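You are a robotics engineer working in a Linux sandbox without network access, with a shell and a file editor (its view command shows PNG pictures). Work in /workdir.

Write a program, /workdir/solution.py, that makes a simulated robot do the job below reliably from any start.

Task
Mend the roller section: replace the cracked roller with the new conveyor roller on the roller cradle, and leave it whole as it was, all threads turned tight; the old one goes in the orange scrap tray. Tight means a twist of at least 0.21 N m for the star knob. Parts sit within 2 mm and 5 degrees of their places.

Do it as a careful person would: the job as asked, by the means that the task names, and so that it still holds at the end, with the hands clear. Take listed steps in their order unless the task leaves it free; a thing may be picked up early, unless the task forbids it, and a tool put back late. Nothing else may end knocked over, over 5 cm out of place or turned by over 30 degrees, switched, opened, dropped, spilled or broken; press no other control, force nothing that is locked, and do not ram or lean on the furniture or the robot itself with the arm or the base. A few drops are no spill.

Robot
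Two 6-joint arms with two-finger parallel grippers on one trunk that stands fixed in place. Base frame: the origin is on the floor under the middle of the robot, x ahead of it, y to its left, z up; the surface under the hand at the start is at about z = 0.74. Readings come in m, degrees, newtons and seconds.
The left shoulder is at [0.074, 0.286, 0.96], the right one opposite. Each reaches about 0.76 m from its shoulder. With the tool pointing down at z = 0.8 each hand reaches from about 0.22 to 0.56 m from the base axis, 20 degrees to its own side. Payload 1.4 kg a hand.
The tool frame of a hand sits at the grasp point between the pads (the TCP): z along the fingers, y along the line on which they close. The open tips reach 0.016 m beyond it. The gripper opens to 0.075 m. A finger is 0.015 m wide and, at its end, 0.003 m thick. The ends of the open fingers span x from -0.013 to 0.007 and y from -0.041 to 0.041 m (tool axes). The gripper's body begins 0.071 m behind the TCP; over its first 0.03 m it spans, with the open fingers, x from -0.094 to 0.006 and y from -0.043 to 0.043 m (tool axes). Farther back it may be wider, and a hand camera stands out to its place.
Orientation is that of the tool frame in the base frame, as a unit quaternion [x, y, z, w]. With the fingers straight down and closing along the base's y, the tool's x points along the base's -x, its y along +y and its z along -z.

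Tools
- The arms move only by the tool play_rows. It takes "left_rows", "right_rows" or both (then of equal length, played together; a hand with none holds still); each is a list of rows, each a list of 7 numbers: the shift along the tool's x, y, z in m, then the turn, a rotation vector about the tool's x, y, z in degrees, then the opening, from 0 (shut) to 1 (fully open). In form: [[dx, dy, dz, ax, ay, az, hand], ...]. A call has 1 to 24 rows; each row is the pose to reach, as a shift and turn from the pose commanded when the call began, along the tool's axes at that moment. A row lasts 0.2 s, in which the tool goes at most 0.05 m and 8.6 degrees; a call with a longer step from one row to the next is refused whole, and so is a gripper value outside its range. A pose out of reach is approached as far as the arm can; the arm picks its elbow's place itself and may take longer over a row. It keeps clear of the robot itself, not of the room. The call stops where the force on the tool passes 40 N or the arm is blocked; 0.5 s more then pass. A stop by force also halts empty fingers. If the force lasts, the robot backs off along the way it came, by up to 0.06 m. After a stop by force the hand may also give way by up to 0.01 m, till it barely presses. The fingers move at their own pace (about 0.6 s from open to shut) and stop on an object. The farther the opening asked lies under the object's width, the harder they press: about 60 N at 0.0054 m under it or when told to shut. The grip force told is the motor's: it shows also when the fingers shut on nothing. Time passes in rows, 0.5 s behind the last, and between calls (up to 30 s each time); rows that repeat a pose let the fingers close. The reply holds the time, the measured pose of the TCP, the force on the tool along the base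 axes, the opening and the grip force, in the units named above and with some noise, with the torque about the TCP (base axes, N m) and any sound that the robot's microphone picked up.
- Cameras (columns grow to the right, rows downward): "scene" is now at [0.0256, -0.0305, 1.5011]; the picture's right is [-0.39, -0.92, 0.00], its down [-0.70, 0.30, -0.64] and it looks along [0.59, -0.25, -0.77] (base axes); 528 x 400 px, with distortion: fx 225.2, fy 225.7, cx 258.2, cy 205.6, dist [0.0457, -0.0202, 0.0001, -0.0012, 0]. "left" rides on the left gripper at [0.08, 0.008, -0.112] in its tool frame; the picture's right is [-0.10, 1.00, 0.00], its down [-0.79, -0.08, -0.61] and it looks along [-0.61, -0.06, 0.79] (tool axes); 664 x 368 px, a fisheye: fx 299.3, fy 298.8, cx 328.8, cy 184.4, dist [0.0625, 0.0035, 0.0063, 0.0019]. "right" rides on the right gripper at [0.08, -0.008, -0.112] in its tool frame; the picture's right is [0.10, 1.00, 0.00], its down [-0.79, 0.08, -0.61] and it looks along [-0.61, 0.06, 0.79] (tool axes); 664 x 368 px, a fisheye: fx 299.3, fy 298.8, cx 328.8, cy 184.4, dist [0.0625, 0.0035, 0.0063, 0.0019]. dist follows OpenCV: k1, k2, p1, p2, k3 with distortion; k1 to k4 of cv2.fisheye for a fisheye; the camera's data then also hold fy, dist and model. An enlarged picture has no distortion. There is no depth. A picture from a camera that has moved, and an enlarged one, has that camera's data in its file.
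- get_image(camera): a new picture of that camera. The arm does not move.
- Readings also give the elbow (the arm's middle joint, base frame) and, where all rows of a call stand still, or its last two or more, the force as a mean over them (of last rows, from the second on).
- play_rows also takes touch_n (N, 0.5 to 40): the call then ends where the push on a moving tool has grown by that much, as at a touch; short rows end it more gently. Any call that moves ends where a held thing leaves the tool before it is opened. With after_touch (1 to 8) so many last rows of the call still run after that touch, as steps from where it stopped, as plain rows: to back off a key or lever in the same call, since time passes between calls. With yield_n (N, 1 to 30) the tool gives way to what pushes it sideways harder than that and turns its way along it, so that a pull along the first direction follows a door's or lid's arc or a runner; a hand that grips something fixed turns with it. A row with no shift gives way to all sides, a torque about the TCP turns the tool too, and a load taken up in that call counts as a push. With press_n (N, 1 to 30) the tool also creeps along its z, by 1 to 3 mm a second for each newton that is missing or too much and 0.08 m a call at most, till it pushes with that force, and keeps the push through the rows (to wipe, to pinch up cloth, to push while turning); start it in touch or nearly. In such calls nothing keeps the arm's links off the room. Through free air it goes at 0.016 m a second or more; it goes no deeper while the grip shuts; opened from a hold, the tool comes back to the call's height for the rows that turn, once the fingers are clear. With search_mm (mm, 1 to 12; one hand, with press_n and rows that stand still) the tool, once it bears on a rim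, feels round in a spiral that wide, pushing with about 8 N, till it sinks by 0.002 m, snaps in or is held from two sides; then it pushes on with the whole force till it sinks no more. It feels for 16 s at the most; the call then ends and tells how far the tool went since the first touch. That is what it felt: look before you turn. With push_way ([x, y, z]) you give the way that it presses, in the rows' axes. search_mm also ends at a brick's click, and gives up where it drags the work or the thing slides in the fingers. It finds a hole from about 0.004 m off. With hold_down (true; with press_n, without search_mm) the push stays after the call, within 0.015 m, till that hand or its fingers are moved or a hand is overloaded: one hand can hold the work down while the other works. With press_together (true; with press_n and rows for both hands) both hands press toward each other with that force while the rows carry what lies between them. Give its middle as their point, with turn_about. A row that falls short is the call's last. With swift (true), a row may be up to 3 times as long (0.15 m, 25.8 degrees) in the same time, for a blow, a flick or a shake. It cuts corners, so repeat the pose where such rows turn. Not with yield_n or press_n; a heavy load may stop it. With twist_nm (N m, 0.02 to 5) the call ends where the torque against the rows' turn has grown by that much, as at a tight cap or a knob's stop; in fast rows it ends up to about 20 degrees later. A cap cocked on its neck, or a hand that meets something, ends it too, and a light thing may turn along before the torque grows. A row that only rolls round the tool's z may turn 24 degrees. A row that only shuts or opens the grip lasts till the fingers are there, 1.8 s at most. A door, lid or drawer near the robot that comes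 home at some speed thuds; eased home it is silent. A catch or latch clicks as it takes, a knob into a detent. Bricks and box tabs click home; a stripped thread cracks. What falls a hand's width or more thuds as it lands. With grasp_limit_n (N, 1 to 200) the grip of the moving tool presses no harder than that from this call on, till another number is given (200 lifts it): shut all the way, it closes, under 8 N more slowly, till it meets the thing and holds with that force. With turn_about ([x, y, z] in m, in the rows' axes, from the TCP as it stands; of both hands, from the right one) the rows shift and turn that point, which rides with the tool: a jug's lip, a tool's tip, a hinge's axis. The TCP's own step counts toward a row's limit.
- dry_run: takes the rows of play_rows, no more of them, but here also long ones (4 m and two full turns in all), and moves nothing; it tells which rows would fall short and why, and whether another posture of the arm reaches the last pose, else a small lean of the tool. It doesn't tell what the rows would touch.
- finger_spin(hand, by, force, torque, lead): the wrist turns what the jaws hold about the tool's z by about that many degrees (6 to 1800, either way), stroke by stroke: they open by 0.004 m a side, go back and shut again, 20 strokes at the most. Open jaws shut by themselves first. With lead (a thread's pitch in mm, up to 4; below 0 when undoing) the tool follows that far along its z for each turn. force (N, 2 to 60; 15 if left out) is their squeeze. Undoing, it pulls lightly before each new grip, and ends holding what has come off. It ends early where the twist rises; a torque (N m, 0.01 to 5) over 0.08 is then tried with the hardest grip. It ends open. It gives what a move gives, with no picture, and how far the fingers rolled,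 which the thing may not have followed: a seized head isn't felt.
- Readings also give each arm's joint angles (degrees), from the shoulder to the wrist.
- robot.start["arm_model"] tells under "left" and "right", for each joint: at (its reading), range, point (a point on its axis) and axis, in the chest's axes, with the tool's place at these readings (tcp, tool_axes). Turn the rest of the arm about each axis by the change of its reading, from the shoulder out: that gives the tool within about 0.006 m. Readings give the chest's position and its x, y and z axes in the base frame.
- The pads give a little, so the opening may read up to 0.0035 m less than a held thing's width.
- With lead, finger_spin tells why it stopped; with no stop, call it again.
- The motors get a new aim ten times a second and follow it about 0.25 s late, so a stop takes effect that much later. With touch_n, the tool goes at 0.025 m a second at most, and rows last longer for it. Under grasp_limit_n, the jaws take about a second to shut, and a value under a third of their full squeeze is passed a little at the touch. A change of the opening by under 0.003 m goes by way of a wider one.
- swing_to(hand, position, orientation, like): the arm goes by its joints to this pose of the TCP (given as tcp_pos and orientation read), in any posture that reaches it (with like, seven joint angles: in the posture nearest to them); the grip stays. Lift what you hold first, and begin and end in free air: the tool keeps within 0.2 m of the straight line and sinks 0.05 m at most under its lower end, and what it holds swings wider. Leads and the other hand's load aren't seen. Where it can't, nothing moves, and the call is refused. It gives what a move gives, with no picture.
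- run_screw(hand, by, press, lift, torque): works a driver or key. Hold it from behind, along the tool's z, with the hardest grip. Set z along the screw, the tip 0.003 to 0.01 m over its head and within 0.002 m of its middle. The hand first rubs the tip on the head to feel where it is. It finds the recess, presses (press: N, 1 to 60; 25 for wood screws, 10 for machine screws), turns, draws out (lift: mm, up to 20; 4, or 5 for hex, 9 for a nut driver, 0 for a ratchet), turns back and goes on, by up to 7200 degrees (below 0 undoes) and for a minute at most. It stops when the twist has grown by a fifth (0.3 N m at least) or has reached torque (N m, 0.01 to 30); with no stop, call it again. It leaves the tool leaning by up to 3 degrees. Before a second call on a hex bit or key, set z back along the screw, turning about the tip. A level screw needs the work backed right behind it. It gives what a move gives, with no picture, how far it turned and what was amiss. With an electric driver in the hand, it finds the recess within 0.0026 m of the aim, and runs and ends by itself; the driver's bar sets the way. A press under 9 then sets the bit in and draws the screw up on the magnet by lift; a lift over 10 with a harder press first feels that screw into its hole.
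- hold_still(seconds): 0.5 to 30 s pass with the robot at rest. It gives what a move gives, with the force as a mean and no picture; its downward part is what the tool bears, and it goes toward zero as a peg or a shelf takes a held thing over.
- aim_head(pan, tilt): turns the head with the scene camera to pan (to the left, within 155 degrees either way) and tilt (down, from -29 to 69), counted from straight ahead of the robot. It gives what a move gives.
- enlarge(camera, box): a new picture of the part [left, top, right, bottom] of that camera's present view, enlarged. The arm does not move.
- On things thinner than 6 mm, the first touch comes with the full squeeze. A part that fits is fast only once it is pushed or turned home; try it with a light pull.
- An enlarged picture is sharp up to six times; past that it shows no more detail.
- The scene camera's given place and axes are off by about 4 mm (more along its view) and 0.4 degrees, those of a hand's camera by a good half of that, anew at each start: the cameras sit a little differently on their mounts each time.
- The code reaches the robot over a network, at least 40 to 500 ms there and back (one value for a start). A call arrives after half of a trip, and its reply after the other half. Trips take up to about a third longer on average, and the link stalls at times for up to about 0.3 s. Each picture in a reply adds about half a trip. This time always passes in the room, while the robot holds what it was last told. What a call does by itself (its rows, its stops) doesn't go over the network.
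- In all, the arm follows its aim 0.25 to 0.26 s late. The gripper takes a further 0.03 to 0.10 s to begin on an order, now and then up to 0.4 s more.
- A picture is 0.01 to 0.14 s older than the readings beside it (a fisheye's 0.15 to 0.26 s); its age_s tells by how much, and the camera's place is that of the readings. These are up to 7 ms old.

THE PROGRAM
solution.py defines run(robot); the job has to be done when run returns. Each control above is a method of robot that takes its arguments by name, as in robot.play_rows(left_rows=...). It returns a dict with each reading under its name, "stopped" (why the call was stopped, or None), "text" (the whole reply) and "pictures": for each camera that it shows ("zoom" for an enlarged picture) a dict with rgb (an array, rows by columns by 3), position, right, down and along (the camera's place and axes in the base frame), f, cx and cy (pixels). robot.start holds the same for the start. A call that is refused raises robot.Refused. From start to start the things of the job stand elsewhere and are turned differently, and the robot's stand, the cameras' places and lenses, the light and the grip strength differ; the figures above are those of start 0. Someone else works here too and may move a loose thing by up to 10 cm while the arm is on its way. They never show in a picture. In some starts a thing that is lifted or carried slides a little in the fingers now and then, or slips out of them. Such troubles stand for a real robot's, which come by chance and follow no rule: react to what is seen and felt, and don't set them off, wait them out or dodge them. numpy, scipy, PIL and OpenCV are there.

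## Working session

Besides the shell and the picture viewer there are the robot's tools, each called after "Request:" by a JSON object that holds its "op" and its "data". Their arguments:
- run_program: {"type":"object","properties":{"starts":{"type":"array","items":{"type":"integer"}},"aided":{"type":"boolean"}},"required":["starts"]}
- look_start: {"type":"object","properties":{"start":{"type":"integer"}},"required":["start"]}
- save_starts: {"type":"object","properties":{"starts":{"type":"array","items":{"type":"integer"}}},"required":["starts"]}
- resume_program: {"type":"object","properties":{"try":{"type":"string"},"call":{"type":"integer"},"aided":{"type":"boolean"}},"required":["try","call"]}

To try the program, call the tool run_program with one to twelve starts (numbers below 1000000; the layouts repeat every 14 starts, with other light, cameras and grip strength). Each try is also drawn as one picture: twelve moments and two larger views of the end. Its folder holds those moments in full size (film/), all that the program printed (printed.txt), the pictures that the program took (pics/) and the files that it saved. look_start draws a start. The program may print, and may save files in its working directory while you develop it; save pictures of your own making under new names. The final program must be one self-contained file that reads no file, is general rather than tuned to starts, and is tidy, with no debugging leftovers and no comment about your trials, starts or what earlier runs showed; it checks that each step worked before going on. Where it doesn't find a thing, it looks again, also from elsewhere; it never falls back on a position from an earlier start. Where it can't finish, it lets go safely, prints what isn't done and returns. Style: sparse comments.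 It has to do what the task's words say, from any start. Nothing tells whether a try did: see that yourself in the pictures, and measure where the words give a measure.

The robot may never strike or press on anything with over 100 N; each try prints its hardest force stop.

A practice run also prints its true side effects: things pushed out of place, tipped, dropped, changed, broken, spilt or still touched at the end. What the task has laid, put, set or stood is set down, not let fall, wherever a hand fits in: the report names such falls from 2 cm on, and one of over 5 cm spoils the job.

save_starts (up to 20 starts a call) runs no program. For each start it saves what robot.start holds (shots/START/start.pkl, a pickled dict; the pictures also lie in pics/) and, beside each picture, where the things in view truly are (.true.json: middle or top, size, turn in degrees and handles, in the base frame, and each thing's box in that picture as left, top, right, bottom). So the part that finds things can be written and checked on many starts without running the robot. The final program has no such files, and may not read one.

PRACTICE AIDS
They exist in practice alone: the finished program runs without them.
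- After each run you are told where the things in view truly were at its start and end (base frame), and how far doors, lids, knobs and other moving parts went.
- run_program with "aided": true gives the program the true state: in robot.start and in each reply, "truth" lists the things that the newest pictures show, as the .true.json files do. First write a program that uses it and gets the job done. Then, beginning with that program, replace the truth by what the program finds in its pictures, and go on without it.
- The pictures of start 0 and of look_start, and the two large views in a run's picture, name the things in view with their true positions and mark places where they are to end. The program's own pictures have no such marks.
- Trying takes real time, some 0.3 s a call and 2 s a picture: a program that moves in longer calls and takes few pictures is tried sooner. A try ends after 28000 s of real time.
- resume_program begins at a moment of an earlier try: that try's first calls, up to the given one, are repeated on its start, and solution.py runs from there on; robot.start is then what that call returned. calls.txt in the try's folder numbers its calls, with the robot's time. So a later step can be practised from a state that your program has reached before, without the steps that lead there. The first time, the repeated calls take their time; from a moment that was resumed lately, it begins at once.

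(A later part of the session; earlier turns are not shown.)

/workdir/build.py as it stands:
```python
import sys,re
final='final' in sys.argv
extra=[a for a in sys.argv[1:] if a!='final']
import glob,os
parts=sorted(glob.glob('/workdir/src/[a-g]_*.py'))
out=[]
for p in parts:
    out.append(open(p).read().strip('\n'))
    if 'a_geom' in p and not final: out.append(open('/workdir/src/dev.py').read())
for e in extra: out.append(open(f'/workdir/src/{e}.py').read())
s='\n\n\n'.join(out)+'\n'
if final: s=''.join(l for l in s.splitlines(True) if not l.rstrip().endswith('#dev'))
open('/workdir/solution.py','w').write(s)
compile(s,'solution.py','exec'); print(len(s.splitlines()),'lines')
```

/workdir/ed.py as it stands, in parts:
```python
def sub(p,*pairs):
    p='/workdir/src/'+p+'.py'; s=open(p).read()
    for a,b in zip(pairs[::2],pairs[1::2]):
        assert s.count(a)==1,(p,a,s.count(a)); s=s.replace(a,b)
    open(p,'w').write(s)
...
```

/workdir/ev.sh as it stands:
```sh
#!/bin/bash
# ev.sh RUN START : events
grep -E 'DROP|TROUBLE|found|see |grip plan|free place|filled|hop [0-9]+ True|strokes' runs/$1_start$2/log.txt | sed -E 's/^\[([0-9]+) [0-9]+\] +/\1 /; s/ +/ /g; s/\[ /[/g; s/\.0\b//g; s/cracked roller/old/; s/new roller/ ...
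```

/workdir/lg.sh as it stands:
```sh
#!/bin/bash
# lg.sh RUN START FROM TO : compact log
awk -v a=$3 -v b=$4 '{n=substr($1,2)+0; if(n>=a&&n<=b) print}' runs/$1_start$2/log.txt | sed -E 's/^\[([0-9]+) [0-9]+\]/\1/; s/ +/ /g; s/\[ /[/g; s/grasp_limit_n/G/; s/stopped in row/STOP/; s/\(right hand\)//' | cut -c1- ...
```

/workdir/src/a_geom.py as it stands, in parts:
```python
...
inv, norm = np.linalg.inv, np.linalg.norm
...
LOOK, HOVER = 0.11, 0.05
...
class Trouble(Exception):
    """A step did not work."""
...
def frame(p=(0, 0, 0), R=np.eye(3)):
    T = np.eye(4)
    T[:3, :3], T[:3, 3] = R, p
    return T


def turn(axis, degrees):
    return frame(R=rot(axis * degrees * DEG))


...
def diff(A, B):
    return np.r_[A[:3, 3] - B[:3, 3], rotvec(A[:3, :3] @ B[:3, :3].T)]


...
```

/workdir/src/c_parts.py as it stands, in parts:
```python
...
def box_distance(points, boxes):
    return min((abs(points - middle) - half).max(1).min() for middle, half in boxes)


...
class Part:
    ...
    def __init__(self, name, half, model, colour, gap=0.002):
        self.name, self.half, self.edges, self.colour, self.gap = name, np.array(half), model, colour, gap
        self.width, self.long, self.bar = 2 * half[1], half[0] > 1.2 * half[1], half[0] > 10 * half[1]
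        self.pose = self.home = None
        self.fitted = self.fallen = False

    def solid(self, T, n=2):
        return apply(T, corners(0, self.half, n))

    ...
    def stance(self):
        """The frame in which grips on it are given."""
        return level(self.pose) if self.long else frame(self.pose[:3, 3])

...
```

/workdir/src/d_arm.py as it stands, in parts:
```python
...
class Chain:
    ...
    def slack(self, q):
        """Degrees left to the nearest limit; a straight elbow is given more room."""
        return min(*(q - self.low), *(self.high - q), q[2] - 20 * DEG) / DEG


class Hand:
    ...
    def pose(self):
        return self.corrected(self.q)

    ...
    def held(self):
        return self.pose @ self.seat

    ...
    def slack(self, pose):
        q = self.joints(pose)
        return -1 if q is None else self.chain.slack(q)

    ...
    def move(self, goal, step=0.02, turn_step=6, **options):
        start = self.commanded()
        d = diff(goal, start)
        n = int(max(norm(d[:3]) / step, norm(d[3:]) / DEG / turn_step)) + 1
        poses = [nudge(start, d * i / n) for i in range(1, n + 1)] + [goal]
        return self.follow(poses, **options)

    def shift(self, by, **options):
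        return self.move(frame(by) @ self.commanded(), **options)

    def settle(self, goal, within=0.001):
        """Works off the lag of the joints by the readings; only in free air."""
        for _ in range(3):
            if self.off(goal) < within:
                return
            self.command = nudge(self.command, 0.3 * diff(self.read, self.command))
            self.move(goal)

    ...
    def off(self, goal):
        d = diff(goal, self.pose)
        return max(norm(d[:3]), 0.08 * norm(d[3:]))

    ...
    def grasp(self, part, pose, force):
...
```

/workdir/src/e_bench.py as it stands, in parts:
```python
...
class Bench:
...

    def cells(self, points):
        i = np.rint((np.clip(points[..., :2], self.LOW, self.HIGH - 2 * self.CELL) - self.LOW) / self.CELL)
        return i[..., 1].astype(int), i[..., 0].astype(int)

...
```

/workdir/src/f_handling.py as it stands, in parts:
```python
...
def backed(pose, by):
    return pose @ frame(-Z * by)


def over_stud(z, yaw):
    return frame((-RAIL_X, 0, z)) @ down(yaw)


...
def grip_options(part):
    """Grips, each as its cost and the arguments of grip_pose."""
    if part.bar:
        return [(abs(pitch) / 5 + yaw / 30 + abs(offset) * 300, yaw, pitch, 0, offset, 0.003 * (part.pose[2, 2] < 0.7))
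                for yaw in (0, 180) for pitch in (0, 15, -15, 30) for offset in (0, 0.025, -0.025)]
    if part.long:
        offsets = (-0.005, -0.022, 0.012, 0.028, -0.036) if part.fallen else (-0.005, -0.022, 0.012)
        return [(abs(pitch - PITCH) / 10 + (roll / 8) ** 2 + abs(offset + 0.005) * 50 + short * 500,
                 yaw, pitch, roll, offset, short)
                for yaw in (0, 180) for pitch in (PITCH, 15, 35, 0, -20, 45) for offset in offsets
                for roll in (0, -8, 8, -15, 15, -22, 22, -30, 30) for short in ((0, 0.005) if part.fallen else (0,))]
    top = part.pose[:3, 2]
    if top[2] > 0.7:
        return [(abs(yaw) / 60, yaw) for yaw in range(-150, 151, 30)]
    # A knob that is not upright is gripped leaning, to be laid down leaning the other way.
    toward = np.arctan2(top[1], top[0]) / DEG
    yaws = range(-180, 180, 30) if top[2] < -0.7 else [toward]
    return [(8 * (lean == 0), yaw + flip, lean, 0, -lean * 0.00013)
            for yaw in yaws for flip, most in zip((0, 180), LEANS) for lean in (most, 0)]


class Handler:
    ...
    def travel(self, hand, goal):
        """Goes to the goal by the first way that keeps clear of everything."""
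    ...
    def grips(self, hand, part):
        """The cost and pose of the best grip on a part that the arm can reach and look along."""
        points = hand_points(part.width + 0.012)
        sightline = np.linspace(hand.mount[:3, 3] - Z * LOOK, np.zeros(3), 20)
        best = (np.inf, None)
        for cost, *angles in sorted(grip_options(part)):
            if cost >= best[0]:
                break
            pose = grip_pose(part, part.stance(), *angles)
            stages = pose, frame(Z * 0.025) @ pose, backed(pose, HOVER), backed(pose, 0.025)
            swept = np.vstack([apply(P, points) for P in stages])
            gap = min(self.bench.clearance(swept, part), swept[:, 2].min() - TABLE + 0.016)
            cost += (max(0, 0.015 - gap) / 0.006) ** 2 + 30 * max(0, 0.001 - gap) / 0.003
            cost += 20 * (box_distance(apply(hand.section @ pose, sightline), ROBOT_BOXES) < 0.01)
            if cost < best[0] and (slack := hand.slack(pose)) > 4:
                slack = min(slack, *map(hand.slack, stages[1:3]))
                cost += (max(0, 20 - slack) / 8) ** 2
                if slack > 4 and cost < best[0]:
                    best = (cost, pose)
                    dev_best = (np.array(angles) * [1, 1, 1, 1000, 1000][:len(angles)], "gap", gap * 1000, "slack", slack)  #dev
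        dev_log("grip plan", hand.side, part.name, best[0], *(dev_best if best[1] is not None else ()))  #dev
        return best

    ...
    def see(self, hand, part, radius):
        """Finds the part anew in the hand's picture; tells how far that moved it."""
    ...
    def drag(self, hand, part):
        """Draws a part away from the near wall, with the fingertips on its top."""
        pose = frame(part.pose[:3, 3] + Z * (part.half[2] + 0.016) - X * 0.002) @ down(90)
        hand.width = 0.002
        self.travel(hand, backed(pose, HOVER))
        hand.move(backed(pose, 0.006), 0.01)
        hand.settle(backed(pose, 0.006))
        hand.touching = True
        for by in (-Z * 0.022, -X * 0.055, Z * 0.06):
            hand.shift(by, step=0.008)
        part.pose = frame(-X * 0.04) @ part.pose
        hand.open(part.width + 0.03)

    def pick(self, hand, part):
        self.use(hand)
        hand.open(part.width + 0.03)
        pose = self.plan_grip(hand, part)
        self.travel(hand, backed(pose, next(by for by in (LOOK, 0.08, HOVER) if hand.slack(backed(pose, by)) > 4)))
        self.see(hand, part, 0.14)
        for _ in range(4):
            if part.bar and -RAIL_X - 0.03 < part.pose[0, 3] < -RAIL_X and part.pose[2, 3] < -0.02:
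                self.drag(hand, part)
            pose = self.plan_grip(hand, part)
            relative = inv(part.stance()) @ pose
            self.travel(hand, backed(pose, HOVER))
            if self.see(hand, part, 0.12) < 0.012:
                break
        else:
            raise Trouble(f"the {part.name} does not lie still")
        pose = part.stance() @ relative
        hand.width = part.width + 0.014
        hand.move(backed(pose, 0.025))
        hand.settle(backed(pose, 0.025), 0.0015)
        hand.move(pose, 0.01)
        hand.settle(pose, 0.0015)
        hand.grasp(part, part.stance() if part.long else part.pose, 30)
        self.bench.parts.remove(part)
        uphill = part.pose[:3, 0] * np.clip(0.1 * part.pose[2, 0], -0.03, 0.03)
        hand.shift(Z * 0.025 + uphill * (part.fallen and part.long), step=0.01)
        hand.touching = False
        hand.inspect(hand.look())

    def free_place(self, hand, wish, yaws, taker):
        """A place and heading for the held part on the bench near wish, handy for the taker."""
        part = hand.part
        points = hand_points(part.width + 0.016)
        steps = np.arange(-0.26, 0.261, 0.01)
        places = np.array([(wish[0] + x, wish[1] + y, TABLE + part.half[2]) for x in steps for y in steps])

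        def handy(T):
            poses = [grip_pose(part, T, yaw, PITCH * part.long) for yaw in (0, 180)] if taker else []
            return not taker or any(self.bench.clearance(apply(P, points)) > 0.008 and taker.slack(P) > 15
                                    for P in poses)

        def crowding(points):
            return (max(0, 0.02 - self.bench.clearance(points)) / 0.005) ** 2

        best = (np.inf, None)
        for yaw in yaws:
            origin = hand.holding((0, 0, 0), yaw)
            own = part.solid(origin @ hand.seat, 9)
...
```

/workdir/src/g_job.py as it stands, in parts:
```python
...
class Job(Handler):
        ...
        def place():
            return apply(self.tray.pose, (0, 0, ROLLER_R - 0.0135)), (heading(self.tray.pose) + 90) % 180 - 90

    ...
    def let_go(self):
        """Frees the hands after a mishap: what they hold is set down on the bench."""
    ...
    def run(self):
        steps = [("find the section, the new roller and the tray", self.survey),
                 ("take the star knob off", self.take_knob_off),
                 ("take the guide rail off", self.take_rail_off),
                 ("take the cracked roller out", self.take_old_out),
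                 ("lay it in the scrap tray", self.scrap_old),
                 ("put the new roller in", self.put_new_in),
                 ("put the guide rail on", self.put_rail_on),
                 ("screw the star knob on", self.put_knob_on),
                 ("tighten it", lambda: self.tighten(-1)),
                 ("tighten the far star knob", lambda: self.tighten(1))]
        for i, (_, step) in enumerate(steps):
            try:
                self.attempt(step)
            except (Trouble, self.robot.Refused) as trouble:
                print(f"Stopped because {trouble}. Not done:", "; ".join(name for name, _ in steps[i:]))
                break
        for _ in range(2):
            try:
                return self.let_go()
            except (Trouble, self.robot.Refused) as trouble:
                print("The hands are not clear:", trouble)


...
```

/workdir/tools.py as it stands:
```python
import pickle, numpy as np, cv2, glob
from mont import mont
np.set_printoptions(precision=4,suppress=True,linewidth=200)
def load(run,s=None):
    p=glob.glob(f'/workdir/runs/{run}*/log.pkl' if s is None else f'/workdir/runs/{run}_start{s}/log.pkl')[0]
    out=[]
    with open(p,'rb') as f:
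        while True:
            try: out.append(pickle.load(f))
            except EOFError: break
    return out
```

```bash
cd /workdir; ./lg.sh 027 12 154 190 170; ls runs/027_start12 runs/027_start12/film
```

```text
154 fit#96 sight 0.74/156
154 news [16.1 8.2 -3.0 -0.2 -1.1 1.6] chi2 92
154 fit#97 find star knob 0.59/38
154 fit#98 find star knob 0.75/47
154 fit#99 find star knob 0.28/18
154 see star knob [-126.7 62.6 -40.1] y142.9 p0.5 r-2.2 up -1.00
154 grip plan right star knob 1.03 [60.0 43.0 0.0 -5.6] gap 8.90 slack 30.01
154 travel right [-146.5 28.2 4.6] y60.0 p43.0 r0.0 merit mm -2.20
155 r [-148.0 29.6 5.6] y59.5 p42.7 r0.3 lag [1.5 1.0 2.1 -0.1 -0.2 -0.1] F [0.5 -0.6 0.1] Mz 0.02 w 60.8/0 
156 fit#100 sight 0.86/108
156 news [2.0 14.2 1.4 -0.4 -0.2 -1.8] chi2 15
156 fit#101 find star knob 0.55/36
156 fit#102 find star knob 0.61/39
156 fit#103 find star knob 0.28/18
156 fit#104 find star knob 0.37/24
156 fit#105 find star knob 0.41/26
156 fit#106 find star knob 0.37/24
156 see star knob [-125.7 64.0 -41.7] y140.6 p-0.2 r-3.3 up -1.00
157 r [-136.7 44.8 -15.2] y60.2 p43.1 r-0.0 lag [0.3 0.8 -0.0 0.0 -0.1 0.3] F [-1.1 0.1 1.0] Mz -0.01 w 45.2/0 
158 r [-129.2 58.0 -34.2] y60.3 p42.9 r-0.0 lag [-0.6 -0.8 -0.5 -0.1 -0.0 0.3] F [-1.6 0.3 1.0] Mz 0.05 w 45.2/0 
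159 r [-128.7 58.9 -33.8] y60.2 p42.9 r-0.0 lag [-0.2 -0.3 -0.2 -0.1 0.0 0.2] F [-0.5 0.3 0.4] Mz 0.02 w 45.2/0 
160 r [-128.0 58.8 -33.7] y59.6 p42.9 r0.2 lag [0.6 -0.2 -0.1 0.0 0.2 -0.3] F [0.4 0.6 0.9] Mz 0.02 w 30.4/29 G=30 
161 r [-130.1 58.7 -12.0] y59.3 p42.6 r0.5 lag [-1.4 -0.3 -3.3 -0.1 0.6 -0.2] F [0.4 0.0 0.1] Mz 0.02 w 30.4/29 
162 fit#107 inspect star knob 0.59/23
162 slid [-0.6 0.0 -0.2 0.0 -2.0 -0.2]
162 free place star knob 2.10 [-270.0 -30.0 -40.0] 0
162 travel right [-264.0 -30.0 -2.6] y0.0 p-35.0 r0.0 merit mm -0.00
163 r [-262.8 -28.7 -3.1] y-0.1 p-34.8 r0.1 lag [1.7 1.7 -0.4 0.2 -0.2 -0.1] F [0.0 0.6 -0.3] Mz -0.02 w 30.4/28 
164 fit#108 inspect star knob 0.76/29
164 slid [-0.2 -0.1 -0.3 -0.0 -2.2 1.0]
165 r [-263.2 -28.8 -21.5] y-0.1 p-34.6 r0.1 lag [1.2 1.1 3.3 0.1 -0.4 -0.2] F [-0.4 0.0 0.8] Mz 0.00 w 30.4/28 
166 r [-266.0 -29.4 -20.4] y-0.3 p-35.6 r0.0 lag [-1.7 0.2 25.6 0.0 0.7 -0.2] F [-0.6 -0.8 0.9] Mz -0.02 w 30.4/29 touch_n=3 STOP 5 : the force on the tool changed by as 
166 TROUBLE something is in the way of the star knob
167 r [-265.8 -30.6 15.9] y-0.3 p-35.0 r-0.1 lag [0.2 -1.2 -3.6 -0.1 -0.6 0.0] F [-0.1 -0.5 -0.4] Mz 0.03 w 30.4/28 
168 fit#109 inspect star knob 0.77/30
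168 slid [-0.3 -0.1 0.5 -0.0 -0.6 0.1]
168 free place star knob 2.70 [-260.0 -100.0 -40.0] 0
168 travel right [-254.3 -99.9 -2.6] y0.0 p-35.0 r0.0 merit mm -0.00
169 r [-253.5 -98.8 -2.5] y0.1 p-34.3 r-0.0 lag [0.9 1.1 0.1 -0.0 -0.7 0.2] F [0.3 0.3 -0.6] Mz 0.00 w 30.4/28 
170 fit#110 inspect star knob 0.79/31
170 slid [-0.4 -0.1 0.7 -0.0 -0.6 0.2]
171 r [-253.6 -99.7 -19.3] y0.1 p-34.3 r-0.0 lag [0.8 0.1 5.0 -0.0 -0.7 0.1] F [-0.9 0.0 0.8] Mz -0.01 w 30.4/29 
172 r [-255.0 -98.9 -16.4] y0.3 p-35.0 r0.0 lag [-0.5 0.7 28.8 0.1 0.1 0.2] F [0.5 -0.6 -0.8] Mz 0.00 w 30.4/29 touch_n=3 STOP 5 : the force on the tool changed by as muc
172 TROUBLE something is in the way of the star knob
173 r [-253.8 -99.2 18.2] y0.1 p-34.6 r-0.0 lag [1.2 -0.3 -5.4 -0.0 -0.4 -0.1] F [-0.2 -0.6 -0.5] Mz -0.02 w 30.4/28 
174 fit#111 inspect star knob 0.79/31
174 slid [-0.3 -0.1 0.4 -0.0 -0.3 0.1]
174 free place star knob 2.70 [-260.0 -100.0 -40.0] 0
174 travel right [-254.3 -99.8 -2.1] y0.0 p-35.0 r0.0 merit mm -0.00
175 r [-252.5 -99.4 -5.1] y0.0 p-34.3 r-0.1 lag [1.8 0.4 -3.0 -0.1 -0.7 0.0] F [-0.8 0.0 -0.6] Mz -0.02 w 30.4/28 
176 fit#112 inspect star knob 0.77/30
176 slid [-0.3 -0.1 0.5 -0.0 -0.5 0.0]
177 r [-253.5 -99.6 -19.0] y0.1 p-34.4 r-0.0 lag [0.9 0.1 4.8 -0.0 -0.6 0.1] F [-1.5 -0.7 1.5] Mz 0.00 w 30.4/28 
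178 r [-256.0 -99.2 -14.6] y0.3 p-35.6 r0.0 lag [-1.6 0.3 30.1 0.1 0.7 0.2] F [-1.0 -0.3 1.3] Mz 0.00 w 30.4/28 touch_n=3 STOP 5 : the force on the tool changed by as muc
178 TROUBLE something is in the way of the star knob
179 r [-253.6 -100.0 19.3] y0.0 p-34.9 r0.1 lag [2.5 -0.8 -6.0 0.0 -0.7 -0.2] F [0.6 0.1 -0.4] Mz -0.01 w 30.4/28 
180 fit#113 inspect star knob 0.79/31
180 slid [-0.1 -0.1 0.2 -0.0 -0.2 0.1]
180 free place star knob 2.70 [-260.0 -100.0 -40.0] 0
180 travel right [-254.3 -99.7 -1.7] y0.0 p-35.0 r0.0 merit mm -0.00
181 r [-250.8 -100.1 -4.9] y-0.5 p-34.1 r-0.2 lag [3.5 -0.4 -3.2 -0.2 -0.9 -0.4] F [-0.1 -0.5 0.2] Mz 0.02 w 30.4/29 
182 fit#114 inspect star knob 0.79/31
182 slid [-0.1 -0.0 0.2 -0.0 -0.2 -0.1]
183 r [-250.5 -100.3 -20.5] y-0.5 p-33.8 r-0.2 lag [3.9 -0.6 3.2 -0.2 -1.2 -0.4] F [-0.9 -0.3 1.2] Mz 0.01 w 30.4/29 
184 r [-252.6 -100.4 -16.6] y-0.5 p-34.9 r-0.2 lag [1.3 -0.7 28.2 -0.1 0.1 -0.3] F [-0.9 -0.7 0.5] Mz 0.03 w 30.4/28 touch_n=3 STOP 5 : the force on the tool changed by a
185 r [-252.0 -100.3 16.2] y-0.5 p-34.5 r-0.2 lag [0.6 0.2 -7.1 -0.0 -0.4 0.0] F [0.3 0.5 -0.6] Mz -0.02 w 30.4/29 
186 fit#115 inspect star knob 0.79/31
186 slid [-0.1 -0.0 0.1 0.0 -0.1 0.1]
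186 free place star knob 2.70 [-260.0 -100.0 -40.0] 0
186 travel right [-254.3 -99.7 -1.6] y0.0 p-35.0 r0.0 merit mm -0.00
187 r [-252.9 -99.9 -6.1] y0.0 p-34.1 r-0.1 lag [1.4 -0.2 -4.5 -0.1 -0.9 0.0] F [-1.1 0.0 -0.9] Mz 0.01 w 30.4/29 
188 fit#116 inspect star knob 0.77/30
188 slid [-0.1 -0.0 0.1 -0.0 -0.2 0.0]
189 r [-252.3 -100.1 -19.6] y0.0 p-34.1 r-0.1 lag [2.1 -0.5 3.9 -0.1 -0.9 0.0] F [-1.4 -0.7 1.0] Mz 0.00 w 30.6/28 
190 r [-255.1 -100.4 -15.0] y0.0 p-35.4 r-0.0 lag [-0.9 -0.8 29.5 0.0 0.6 0.0] F [-0.9 0.4 -0.1] Mz 0.04 w 30.6/29 touch_n=3 STOP 5 : the force on the tool changed by as 
runs/027_start12:
calls.txt
film
film.png
log.pkl
log.txt
pics
printed.txt
solution.py

runs/027_start12/film:
00_0s.png
01_21s.png
02_49s.png
03_72s.png
04_96s.png
05_122s.png
06_145s.png
07_185s.png
08_233s.png
09_285s.png
10_348s.png
11_419s.png
```

```bash
cd /workdir; cp -r src src_027; cat ed.py; python3 - <<'E'
from ed import *
sub('f_handling','''def over_stud(z, yaw):''','''def overlooking(pose, by):
    """Backed off from a grip, and leaning less if the camera would look along the bench."""
    return backed(pose @ turn(Y, 28 * (pose[2, 0] < -0.6)), by)


def over_stud(z, yaw):''',
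'''        return [(abs(yaw) / 60, yaw) for yaw in range(-150, 151, 30)]''',
'''        return [(abs(yaw) / 60 + lean / 4, yaw, lean, 0, -lean * 0.00013)
                for yaw in range(-150, 151, 30) for lean in (0, 20, 35)]''',
'''            cost += 20 * (box_distance(''','''            cost += 10 * sum(norm(diff(pose, P) * np.repeat([1, 0.06], 3)) < 0.015 for P in part.failed_grips)
            cost += 20 * (box_distance(''',
'''        self.travel(hand, backed(pose, next(by for by in (LOOK, 0.08, HOVER) if hand.slack(backed(pose, by)) > 4)))
''','''        views = [overlooking(pose, by) for by in (LOOK, 0.08, HOVER)]
        self.travel(hand, next((view for view in views if hand.slack(view) > 4), backed(pose, HOVER)))
''',
'''            self.travel(hand, backed(pose, HOVER))
            if self.see(hand, part, 0.12) < 0.012:''','''            view = overlooking(pose, HOVER)
            self.travel(hand, view if hand.slack(view) > 4 else backed(pose, HOVER))
            if self.see(hand, part, 0.12) < 0.012:''',
'''        hand.move(pose, 0.01)
        hand.settle(pose, 0.0015)
        hand.grasp(part, part.stance() if part.long else part.pose, 30)
''','''        hand.move(pose, 0.01)
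        part.failed_grips.append(pose)
        if hand.off(pose) > 0.01:
            hand.move(backed(pose, 0.025), 0.01)
            raise Trouble(f"something is in the way to the {part.name}")
        hand.settle(pose, 0.0015)
        hand.grasp(part, part.stance() if part.long else part.pose, 30)
        part.failed_grips.clear()
''',
'''        part = hand.part
        hand.move(frame(Z * 0.008) @ pose, 0.015)
        hand.touching = True
        hand.shift(-Z * 0.022, step=0.004, touch_n=3)
        if hand.pose[2, 3] > pose[2, 3] + 0.012:
            raise''','''        part = hand.part
        surface = (pose @ hand.seat)[2, 3] - part.half[2]
        clear = 0.008 + (0 if part.long else 0.006 * (1 - abs((pose @ hand.seat)[2, 2])))
        hand.move(frame(Z * clear) @ pose, 0.015)
        hand.touching = True
        hand.shift(-Z * 0.022, step=0.004, touch_n=3)
        if part.solid(hand.held)[:, 2].min() > surface + 0.012:
            self.bench.block(hand.held[:3, 3])
            raise''')
sub('c_parts','''        self.fitted = self.fallen = False
''','''        self.fitted = self.fallen = False
        self.failed_grips = []
''')
sub('e_bench','''    def cells(self, points):''','''    def block(self, place):
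        """Notes that something low stands at that place."""
        x, y = np.meshgrid(*[np.arange(a, b, self.CELL) for a, b in zip(self.LOW, self.HIGH)])
        top = min(self.fields)
        self.fields[top] = np.minimum(self.fields[top], np.hypot(x - place[0], y - place[1]) - 0.03)

    def cells(self, points):''')
E
grep -n "def lay" -A18 src/f_handling.py
```

```text
def sub(p,*pairs):
    p='/workdir/src/'+p+'.py'; s=open(p).read()
    for a,b in zip(pairs[::2],pairs[1::2]):
        assert s.count(a)==1,(p,a,s.count(a)); s=s.replace(a,b)
    open(p,'w').write(s)
def between(p,a,b,new):
    p='/workdir/src/'+p+'.py'; s=open(p).read()
    i=s.index(a); j=s.index(b,i+1) if b else len(s)
    open(p,'w').write(s[:i]+new+s[j:])
290:    def lay(self, hand, pose):
291-        """Sets the held part down by touch, lets go and backs off."""
292-        part = hand.part
293-        surface = (pose @ hand.seat)[2, 3] - part.half[2]
294-        clear = 0.008 + (0 if part.long else 0.006 * (1 - abs((pose @ hand.seat)[2, 2])))
295-        hand.move(frame(Z * clear) @ pose, 0.015)
296-        hand.touching = True
297-        hand.shift(-Z * 0.022, step=0.004, touch_n=3)
298-        if part.solid(hand.held)[:, 2].min() > surface + 0.012:
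299-            self.bench.block(hand.held[:3, 3])
300-            raise Trouble(f"something is in the way of the {part.name}")
301-        part.pose, part.fallen = level(hand.held, part.long), hand.held[2, 2] < 0.9 or not part.long and part.fallen
302-        hand.open(part.width + 0.012)
303-        self.bench.parts.append(part)
304-        hand.move(backed(hand.commanded(), HOVER), 0.015)
305-
306-    def set_aside(self, hand, wish, yaws, taker=None):
307-        part = hand.part
308-        place = self.free_place(hand, wish, yaws, taker)
```

```bash
cd /workdir; python3 - <<'E'
from ed import *
sub('f_handling','''        clear = 0.008 + (0 if part.long else 0.006 * (1 - abs((pose @ hand.seat)[2, 2])))
        hand.move(frame(Z * clear) @ pose, 0.015)
''','''        lowest = part.solid(pose @ hand.seat)[:, 2].min()
        hand.move(frame(Z * (surface - lowest + 0.008)) @ pose, 0.015)
''')
sub('g_job','''        for _ in range(2):
            try:
                return self.let_go()''','''        for _ in range(3):
            try:
                return self.let_go()''')
E
python3 build.py x9
```

```text
1786 lines
```

Request:
{"op": "run_program", "data": {"starts": [6,12,9], "aided": true}}

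```text
start 6: the program ran to its end; ended at 439 s after 246 calls; force stops 0; side effects: none; picture: runs/028_start6/film.png
truly, at the start (base frame, m): conveyor roller middle [0.515, -0.023, 0.785], turned -90.0 degrees; conveyor roller middle [0.515, -0.074, 0.785], turned -90.0 degrees; conveyor roller middle [0.515, -0.125, 0.785], turned -90.0 degrees; conveyor roller middle [0.611, -0.451, 0.752], turned 170.0 degrees; conveyor roller middle [0.515, -0.226, 0.785], turned -90.0 degrees; conveyor roller middle [0.515, -0.277, 0.785], turned -90.0 degrees; guide rail middle [0.455, -0.15, 0.8], turned -90.0 degrees; guide rail middle [0.575, -0.15, 0.8], turned -90.0 degrees; star knob middle [0.455, -0.15, 0.82], turned -90.0 degrees; star knob middle [0.575, -0.15, 0.82], turned -90.0 degrees; cracked roller middle [0.515, -0.175, 0.785], turned -90.0 degrees; orange scrap tray top [0.515, 0.16, 0.744], turned -90.0 degrees; bearing box middle [0.24, 0.01, 0.757], turned -95.0 degrees; photo eye box middle [0.28, -0.41, 0.755], turned -98.0 degrees; scrap tray middle [0.515, 0.16, 0.757], turned -90.0 degrees; roller cradle middle [0.515, -0.45, 0.749], turned -90.0 degrees
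truly, at the end (base frame, m): conveyor roller middle [0.515, -0.023, 0.785], turned -90.0 degrees; conveyor roller middle [0.515, -0.074, 0.785], turned -90.0 degrees; conveyor roller middle [0.515, -0.125, 0.785], turned -90.0 degrees; conveyor roller middle [0.609, -0.403, 0.753], turned -176.0 degrees; conveyor roller middle [0.515, -0.226, 0.785], turned -90.0 degrees; conveyor roller middle [0.515, -0.277, 0.785], turned -90.0 degrees; guide rail middle [0.378, -0.141, 0.75], turned -90.0 degrees; guide rail middle [0.575, -0.15, 0.8], turned -90.0 degrees; star knob middle [0.316, -0.18, 0.75], turned 112.0 degrees; star knob middle [0.575, -0.15, 0.82], turned -90.0 degrees; cracked roller middle [0.516, 0.159, 0.757], turned -91.0 degrees; orange scrap tray top [0.515, 0.16, 0.744], turned -90.0 degrees; roller cradle middle [0.515, -0.45, 0.749], turned -90.0 degrees; leaflet middle [0.822, -0.258, 0.873], turned -102.0 degrees; photo eye box middle [0.28, -0.41, 0.755], turned -98.0 degrees
Stopped because the right arm cannot reach [ 0.1 -0.2  0.1]. Not done: put the new roller in; put the guide rail on; screw the star knob on; tighten it; tighten the far star knob
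The hands are not clear: the right arm cannot reach [ 0.1 -0.2  0.1]
The hands are not clear: the right arm cannot reach [ 0.1 -0.2  0.1]
The hands are not clear: the right arm cannot reach [ 0.1 -0.2  0.1]

start 12: the program ran to its end; ended at 1005 s after 552 calls; force stops 0; side effects: none; picture: runs/028_start12/film.png
truly, at the start (base frame, m): conveyor roller middle [0.515, -0.073, 0.785], turned -90.0 degrees; conveyor roller middle [0.515, -0.124, 0.785], turned -90.0 degrees; conveyor roller middle [0.515, -0.175, 0.785], turned -90.0 degrees; conveyor roller middle [0.39, -0.559, 0.752], turned 135.0 degrees; conveyor roller middle [0.515, -0.276, 0.785], turned -90.0 degrees; conveyor roller middle [0.515, -0.327, 0.785], turned -90.0 degrees; guide rail middle [0.455, -0.2, 0.8], turned -90.0 degrees; guide rail middle [0.575, -0.2, 0.8], turned -90.0 degrees; star knob middle [0.455, -0.2, 0.82], turned -90.0 degrees; star knob middle [0.575, -0.2, 0.82], turned -90.0 degrees; cracked roller middle [0.515, -0.225, 0.785], turned -90.0 degrees; orange scrap tray top [0.515, 0.11, 0.744], turned -90.0 degrees; bearing box middle [0.24, -0.04, 0.757], turned -95.0 degrees; photo eye box middle [0.28, -0.46, 0.755], turned -98.0 degrees; scrap tray middle [0.515, 0.11, 0.757], turned -90.0 degrees; roller cradle middle [0.515, -0.5, 0.749], turned -90.0 degrees
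truly, at the end (base frame, m): conveyor roller middle [0.515, -0.073, 0.785], turned -90.0 degrees; conveyor roller middle [0.515, -0.124, 0.785], turned -90.0 degrees; conveyor roller middle [0.515, -0.175, 0.785], turned -90.0 degrees; conveyor roller middle [0.516, -0.226, 0.785], turned 90.0 degrees; conveyor roller middle [0.515, -0.276, 0.785], turned -90.0 degrees; conveyor roller middle [0.515, -0.327, 0.785], turned -90.0 degrees; guide rail middle [0.455, -0.2, 0.8], turned -90.0 degrees; guide rail middle [0.575, -0.2, 0.8], turned -90.0 degrees; star knob middle [0.455, -0.2, 0.82], turned -167.0 degrees; star knob middle [0.575, -0.2, 0.82], turned -125.0 degrees; cracked roller middle [0.517, 0.109, 0.756], turned -90.0 degrees; orange scrap tray top [0.515, 0.11, 0.744], turned -90.0 degrees; photo eye box middle [0.28, -0.46, 0.755], turned -98.0 degrees

start 9: the program ran to its end; ended at 662 s after 251 calls; force stops 0; side effects: none; picture: runs/028_start9/film.png
truly, at the start (base frame, m): conveyor roller middle [0.515, 0.027, 0.785], turned -90.0 degrees; conveyor roller middle [0.515, -0.024, 0.785], turned -90.0 degrees; conveyor roller middle [0.515, -0.075, 0.785], turned -90.0 degrees; conveyor roller middle [0.4, -0.311, 0.752], turned 59.0 degrees; conveyor roller middle [0.515, -0.176, 0.785], turned -90.0 degrees; conveyor roller middle [0.515, -0.227, 0.785], turned -90.0 degrees; guide rail middle [0.455, -0.1, 0.8], turned -90.0 degrees; guide rail middle [0.575, -0.1, 0.8], turned -90.0 degrees; star knob middle [0.455, -0.1, 0.82], turned -90.0 degrees; star knob middle [0.575, -0.1, 0.82], turned -90.0 degrees; cracked roller middle [0.515, -0.125, 0.785], turned -90.0 degrees; orange scrap tray top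 [0.515, 0.21, 0.744], turned -90.0 degrees; bearing box middle [0.24, 0.06, 0.757], turned -95.0 degrees; photo eye box middle [0.28, -0.36, 0.755], turned -98.0 degrees; scrap tray middle [0.515, 0.21, 0.757], turned -90.0 degrees; roller cradle middle [0.515, -0.4, 0.749], turned -90.0 degrees
truly, at the end (base frame, m): conveyor roller middle [0.516, 0.027, 0.785], turned -90.0 degrees; conveyor roller middle [0.515, -0.024, 0.785], turned -90.0 degrees; conveyor roller middle [0.515, -0.075, 0.785], turned -90.0 degrees; conveyor roller middle [0.4, -0.311, 0.752], turned 59.0 degrees; conveyor roller middle [0.515, -0.176, 0.785], turned -90.0 degrees; conveyor roller middle [0.515, -0.227, 0.785], turned -90.0 degrees; guide rail middle [0.405, 0.174, 0.752], turned 127.0 degrees; guide rail middle [0.575, -0.1, 0.8], turned -90.0 degrees; star knob middle [0.318, -0.126, 0.75], turned -73.0 degrees; star knob middle [0.575, -0.1, 0.82], turned -90.0 degrees; cracked roller middle [0.515, -0.125, 0.785], turned -90.0 degrees; orange scrap tray top [0.516, 0.211, 0.744], turned -90.0 degrees; photo eye box middle [0.28, -0.36, 0.755], turned -98.0 degrees
Stopped because the guide rail slipped out of the fingers. Not done: take the guide rail off; take the cracked roller out; lay it in the scrap tray; put the new roller in; put the guide rail on; screw the star knob on; tighten it; tighten the far star knob
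```

```bash
cd /workdir; ./ev.sh 028 6 | tail -22; ./lg.sh 028 6 232 246 130; echo; ./ev.sh 028 9 60 | cut -c1-100 | head -48
```

```text
183 see old [-152.4 206.7 -33.6] y0.2 p-0.9 r0 up 1.00
183 grip plan left old 0.07 [0 25 0 -5 0] gap 13.42 slack 56.57
197 grip plan left old 0.07 [0 25 0 -5 0] gap 13.42 slack 56.60
199 see old [-154.4 208.3 -30.7] y0 p-1.8 r0 up 1.00
199 grip plan left old 0.06 [0 25 0 -5 0] gap 13.49 slack 56.41
201 see old [-152.9 208.1 -32.5] y-0 p-1.5 r0 up 1.00
208 see tray [-0.9 310.6 -31.4] y-0.2 p-1.7 r0 up 1.00
210 see tray [-3.3 311.7 -31.5] y-0 p-1.6 r0 up 1.00
222 found rail [-136.7 9.3 -40.8] y89.7 p-0.3 r0 up 1.00 False 1.50
223 found knob [-198.5 -30.5 -41.7] y-128.2 p0 r0 up 1.00 False 1.39
223 grip plan right new 5.25 [180 25 8 -5 0] gap 3.25 slack 14.83
224 grip plan right new 5.25 [180 25 8 -5 0] gap 3.25 slack 14.83
227 see new [101.6 -301.9 -36.9] y80 p-1.1 r0 up 1.00
227 grip plan right new 5.26 [180 25 8 -22 0] gap 7.64 slack 8.97
229 see new [102.5 -302.2 -36.9] y79.9 p-1.7 r0 up 1.00
236 DROP new [101.7 -252.5 -1.2] y-85.8 p-1.1 r3.7
238 TROUBLE the new slipped out of the fingers
239 TROUBLE the right arm cannot reach [0.1 -0.2 0.1]
240 TROUBLE the right arm cannot reach [0.1 -0.2 0.1]
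241 TROUBLE the right arm cannot reach [0.1 -0.2 0.1]
242 TROUBLE the right arm cannot reach [0.1 -0.2 0.1]
243 TROUBLE the right arm cannot reach [0.1 -0.2 0.1]
232 r [105.2 -280.1 -27.9] y-104.2 p26.4 r8.3 lag [0.0 -0.1 0.7 -0.1 -0.3 -0.1] F [-0.5 -0.3 0.1] Mz 0.00 w 39.1/0 
233 r [104.4 -279.6 -27.9] y-103.8 p26.5 r7.8 lag [-0.8 0.4 0.4 -0.0 0.3 0.0] F [2.2 -0.3 1.1] Mz -0.03 w 24.3/28 G=30 
234 r [103.7 -279.3 -5.1] y-103.7 p26.4 r7.7 lag [-1.5 0.8 -1.9 0.1 0.4 0.0] F [-3.1 0.6 -1.3] Mz 0.01 w 24.3/29 
235 fit#72 inspect new roller 0.74/35
235 slid [-1.7 -0.3 -1.4 0.1 0.7 0.1]
235 travel right [-35.2 -25.3 84.3] y0.0 p12.4 r0.0 merit mm -37.13
236 r [99.6 -230.1 8.2] y-87.5 p24.2 r3.7 lag [-0.3 1.5 -3.9 0.1 0.5 0.1] F [-1.2 0.6 -0.1] Mz -0.01 w 24.3/28 
236 DROP new roller [101.7 -252.5 -1.2] y-85.8 p-1.1 r3.7
237 r [100.0 -231.7 10.8] y-87.8 p24.3 r3.8 lag [0.2 -0.4 -0.5 0.0 0.3 -0.1] F [-0.7 0.5 0.7] Mz -0.01 w 60.0/0 
238 r [103.1 -231.9 15.4] y-88.1 p24.3 r4.5 lag [3.1 -0.6 4.4 0.0 -0.4 -0.2] F [0.4 -1.0 0.4] Mz -0.02 w 0.0/36 
238 TROUBLE the new roller slipped out of the fingers
239 r [102.0 -231.8 13.4] y-88.0 p24.3 r4.3 lag [1.4 -0.4 1.5 0.0 -0.2 -0.1] F [0.4 0.5 -0.1] Mz 0.00 w 15.3/0 
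239 TROUBLE the right arm cannot reach [0.1 -0.2 0.1]
240 r [100.0 -230.2 9.6] y-87.5 p24.3 r3.7 lag [-0.8 1.4 -2.8 0.0 0.4 0.2] F [1.5 -0.2 0.1] Mz -0.01 w 29.9/0 
240 TROUBLE the right arm cannot reach [0.1 -0.2 0.1]
241 r [99.8 -231.3 7.7] y-87.9 p24.2 r3.9 lag [-0.8 0.0 -4.0 0.1 0.2 -0.2] F [1.3 -0.4 -0.2] Mz 0.02 w 45.0/0 
241 TROUBLE the right arm cannot reach [0.1 -0.2 0.1]
242 r [99.2 -231.2 7.7] y-87.9 p24.3 r3.8 lag [-1.3 0.1 -3.3 0.0 0.2 -0.1] F [1.1 0.9 0.1] Mz 0.00 w 59.8/0 
242 TROUBLE the right arm cannot reach [0.1 -0.2 0.1]
243 r [100.0 -231.6 9.6] y-88.0 p24.2 r4.1 lag [-0.2 -0.3 -0.7 0.1 -0.1 -0.1] F [-0.2 0.2 -0.7] Mz 0.01 w 75.1/0 
243 TROUBLE the right arm cannot reach [0.1 -0.2 0.1]
244 r [100.0 -231.6 9.6] y-88.0 p24.2 r4.1 lag [-0.2 -0.3 -0.5 0.1 -0.1 -0.1] F [-0.6 -0.7 -0.2] Mz -0.02 w 75.1/0 
245 r [100.0 -231.6 9.7] y-88.0 p24.2 r4.1 lag [-0.1 -0.2 -0.3 0.0 -0.0 -0.1] F [-0.1 -0.1 0.4] Mz -0.01 w 75.1/0 
246 r [100.0 -231.6 9.7] y-88.0 p24.2 r4.1 lag [-0.1 -0.2 -0.3 0.0 -0.0 -0.1] F [-0.4 0.8 -0.6] Mz -0.01 w 75.1/0 

97 free place knob 0.00 [-200 -30 -40] 0
104 see knob [-197.4 -28.8 -38.6] y106.7 p0 r0 up 1.00
122 DROP rail [-67.3 -0.7 51] y89.6 p-0.2 r-0.3
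124 TROUBLE the rail slipped out of the fingers
134 found rail [-116.1 3.1 -40.8] y97.7 p-0.6 r77.9 up 0.21 True 1.49
135 found knob [-199.3 -25.1 -33.5] y46.4 p0 r0 up 1.00 False 1.47
135 grip plan right rail 2.54 [0 0 0 0 3] gap 5.44 slack 42.50
136 grip plan right rail 2.54 [0 0 0 0 3] gap 5.44 slack 42.50
139 see rail [-118.4 1.9 -40.1] y98.1 p0.7 r88.7 up 0.02
139 grip plan right rail 1.88 [0 0 0 0 3] gap 6.78 slack 43.70
141 see rail [-116.1 -12.7 -42] y98.1 p0.1 r87.4 up 0.05
141 grip plan right rail 2.81 [0 0 0 0 3] gap 4.95 slack 44.49
143 see rail [-113.2 -30.3 -42.5] y98.2 p0.1 r87.5 up 0.04
143 grip plan right rail 4.38 [0 0 0 0 3] gap 2.44 slack 45.53
145 see rail [-111.2 -41.8 -33.2] y98.1 p0.1 r85.5 up -0.08
145 grip plan right rail 1.85 [0 0 0 0 3] gap 6.84 slack 44.17
147 see rail [-110.2 -59 -42.4] y98.1 p0 r89.2 up 0.01
147 TROUBLE the rail does not lie still
157 found rail [-116.2 3.1 -40.6] y97.7 p-0.5 r77.9 up 0.21 True 1.49
158 found knob [-199.3 -25.1 -33.4] y46.4 p0 r0 up 1.00 False 1.47
158 grip plan right rail 2.52 [0 0 0 0 3] gap 5.48 slack 42.47
159 grip plan right rail 2.52 [0 0 0 0 3] gap 5.48 slack 42.47
162 see rail [-115.3 -6.1 -30.1] y98.1 p0 r78.3 up 0.20
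162 grip plan right rail 1.28 [0 0 0 0 3] gap 8.21 slack 41.65
164 see rail [-110.3 -31.9 -12] y98 p0.2 r89.1 up 0.02
164 grip plan right rail 0.12 [0 0 0 0 3] gap 12.94 slack 39.56
166 see rail [-108.5 -39.8 -8.7] y98 p0.3 r89.2 up 0.01
173 TROUBLE the right hand missed the rail
183 found rail [-116.1 3.2 -41] y97.6 p-0.7 r77.9 up 0.21 True 1.49
184 found knob [-199.3 -25.1 -33.5] y46.4 p0 r0 up 1.00 False 1.47
184 grip plan right rail 2.59 [0 0 0 0 3] gap 5.35 slack 42.30
185 grip plan right rail 2.59 [0 0 0 0 3] gap 5.35 slack 42.30
188 see rail [-115.5 -6.2 -30.2] y98 p0.1 r78.2 up 0.20
188 grip plan right rail 1.24 [0 0 0 0 3] gap 8.33 slack 41.60
190 see rail [-118.6 3.6 -42.4] y98 p0.7 r88 up 0.03
190 grip plan right rail 1.87 [0 0 0 0 3] gap 6.79 slack 43.77
192 see rail [-117.7 -7 -42.9] y98 p0.1 r89.9 up -0.00
192 grip plan right rail 2.30 [0 0 0 0 3] gap 5.89 slack 44.20
194 see rail [-116.5 -12.8 -42.5] y98 p0.1 r89.6 up 0.01
201 free place rail 20.55 [-140 250 -40] -30
209 see rail [-119.6 257.7 -37.4] y-31.1 p-1.3 r88 up 0.03
209 grip plan right rail inf
209 grip plan left rail 1.56 [0 0 0 0 3] gap 7.52 slack 34.10
223 grip plan left rail 1.56 [0 0 0 0 3] gap 7.52 slack 33.74
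225 see rail [-133.5 274.6 -33.5] y-32.6 p-0.3 r88.2 up -0.03
225 grip plan left rail 0.00 [0 0 0 0 3] gap 15.70 slack 37.39
227 see rail [-135.4 276.3 -36.6] y-32.6 p-0.2 r89.4 up -0.01
233 free place rail 287.13 [-220 70 -40] -60
```

```bash
cd /workdir; ./lg.sh 028 9 197 209 150 | grep -v "fit#.*find"; ./lg.sh 028 9 233 251 130 | grep -v "fit#" | head -12;  python3 show.py 028 s9 p200 p203 p209 c=3 w=500
```

```text
197 r [-115.8 -13.0 -26.4] y98.1 p0.1 r-0.1 lag [0.8 -0.1 2.1 0.0 -0.1 0.1] F [0.5 1.2 0.1] Mz -0.03 w 31.8/0 
198 r [-116.5 -13.1 -28.5] y98.1 p0.1 r0.2 lag [0.0 -0.3 -0.0 -0.1 0.1 0.1] F [-0.4 -0.4 0.5] Mz -0.03 w 31.8/0 
199 r [-115.7 -13.1 -28.5] y97.9 p0.3 r-0.1 lag [0.8 -0.3 0.1 0.2 -0.1 -0.1] F [0.5 0.6 0.4] Mz 0.00 w 19.8/28 G=30 
200 r [-118.7 -14.5 -10.2] y98.0 p-0.2 r0.6 lag [-2.1 -1.7 -6.8 -0.3 0.5 0.0] F [-0.4 0.2 -0.3] Mz 0.02 w 19.8/28 
201 fit#110 inspect guide rail 1.00/43
201 slid [-0.0 -0.2 -3.4 -0.1 2.4 -0.3]
201 free place guide rail 20.55 [-140.0 250.0 -40.0] -30
201 travel right [-145.1 243.0 -3.9] y-32.3 p1.2 r55.9 merit mm -18.43
202 r [-144.6 236.4 107.0] y-32.8 p1.1 r53.7 lag [-0.1 -5.6 -13.2 -1.8 1.3 -0.4] F [-1.1 -0.1 -0.7] Mz 0.00 w 19.8/28 
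203 r [-145.9 239.2 -12.9] y-32.6 p1.2 r54.4 lag [-1.4 -2.8 -9.1 -1.3 0.9 -0.3] F [-0.2 0.2 -1.1] Mz -0.01 w 19.8/27 
204 fit#111 inspect guide rail 1.00/43
204 slid [-0.1 -0.1 -0.6 -0.0 -0.2 0.0]
205 r [-145.2 242.3 -24.7] y-32.6 p1.1 r55.1 lag [-0.2 -0.7 -2.1 -0.6 0.5 -0.4] F [0.2 -0.4 -0.2] Mz -0.02 w 19.8/27 
206 r [-141.9 247.0 -27.8] y-32.1 p0.5 r57.6 lag [2.7 3.5 17.4 1.8 -0.5 0.2] F [1.1 1.2 -0.3] Mz 0.03 w 19.8/27 touch_n=3 STOP 6 : the force on the to
207 r [-141.2 249.4 -21.4] y-32.2 p0.9 r58.1 lag [0.7 2.3 6.4 0.3 -0.6 -0.0] F [0.8 0.1 -0.2] Mz 0.00 w 29.8/0 
208 r [-168.2 210.6 -3.8] y-32.4 p0.9 r56.3 lag [-3.1 -0.2 -3.1 -1.3 0.4 -0.3] F [0.0 0.8 -0.4] Mz -0.01 w 29.8/0 
209 fit#112 sight 0.00/0
209 see guide rail [-119.6 257.7 -37.4] y-31.1 p-1.3 r88.0 up 0.03
209 grip plan right guide rail inf
209 grip plan left guide rail 1.56 [0.0 0.0 0.0 0.0 3.0] gap 7.52 slack 34.10
209 travel right [-207.0 -272.4 164.7] y-19.8 p0.0 r0.0 merit mm -5.07
233 slid [0.0 0.0 2.4 -0.0 -0.6 -0.2]
233 free place guide rail 287.13 [-220.0 70.0 -40.0] -60
233 travel left [-231.4 63.3 -1.1] y-59.9 p-0.1 r56.0 merit mm -100.98
234 l [-235.1 66.5 10.5] y-60.2 p-1.4 r55.0 lag [-3.7 3.0 11.5 0.6 1.5 -0.3] F [-0.7 -1.9 1.9] Mz 0.18 w 19.2/30 
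235 slid [0.0 0.2 1.2 0.0 1.8 -0.1]
236 l [-235.1 66.6 10.5] y-60.2 p-1.4 r55.0 lag [-3.0 2.9 30.1 0.9 1.7 0.3] F [0.3 -1.2 2.6] Mz 0.20 w 19.2/30 
236 TROUBLE the left arm fell short of its goal
237 l [-235.3 65.7 33.2] y-59.8 p-0.7 r55.0 lag [-0.3 -0.6 -17.3 -0.5 -0.4 0.4] F [0.1 -0.2 -1.8] Mz 0.05 w 19.2/30 
238 slid [0.0 0.1 1.0 0.0 1.2 -0.1]
238 free place guide rail 27.60 [-120.0 200.0 -40.0] -45
238 travel left [-130.1 190.2 -0.7] y-45.9 p0.4 r56.0 merit mm -47.68
239 l [-122.0 187.9 6.4] y-45.9 p3.5 r58.0 lag [8.0 -2.4 7.0 -0.7 -3.7 0.0] F [-1.0 1.2 2.4] Mz 0.06 w 19.6/31 Traceback (most recent call last):
  File "/workdir/show.py", line 12, in <module>
    if t[0]=='p': im=cv2.resize(pics[int(t[1:])][:,:,::-1],None,fx=k,fy=k,interpolation=cv2.INTER_CUBIC); l='s%d %s'%(cur,t)
                                ~~~~^^^^^^^^^^^^
KeyError: 200
```

```bash
cd /workdir; python3 show.py 028 s9 p201 p204 p209 c=3 w=520
```

```text
(no output)
```

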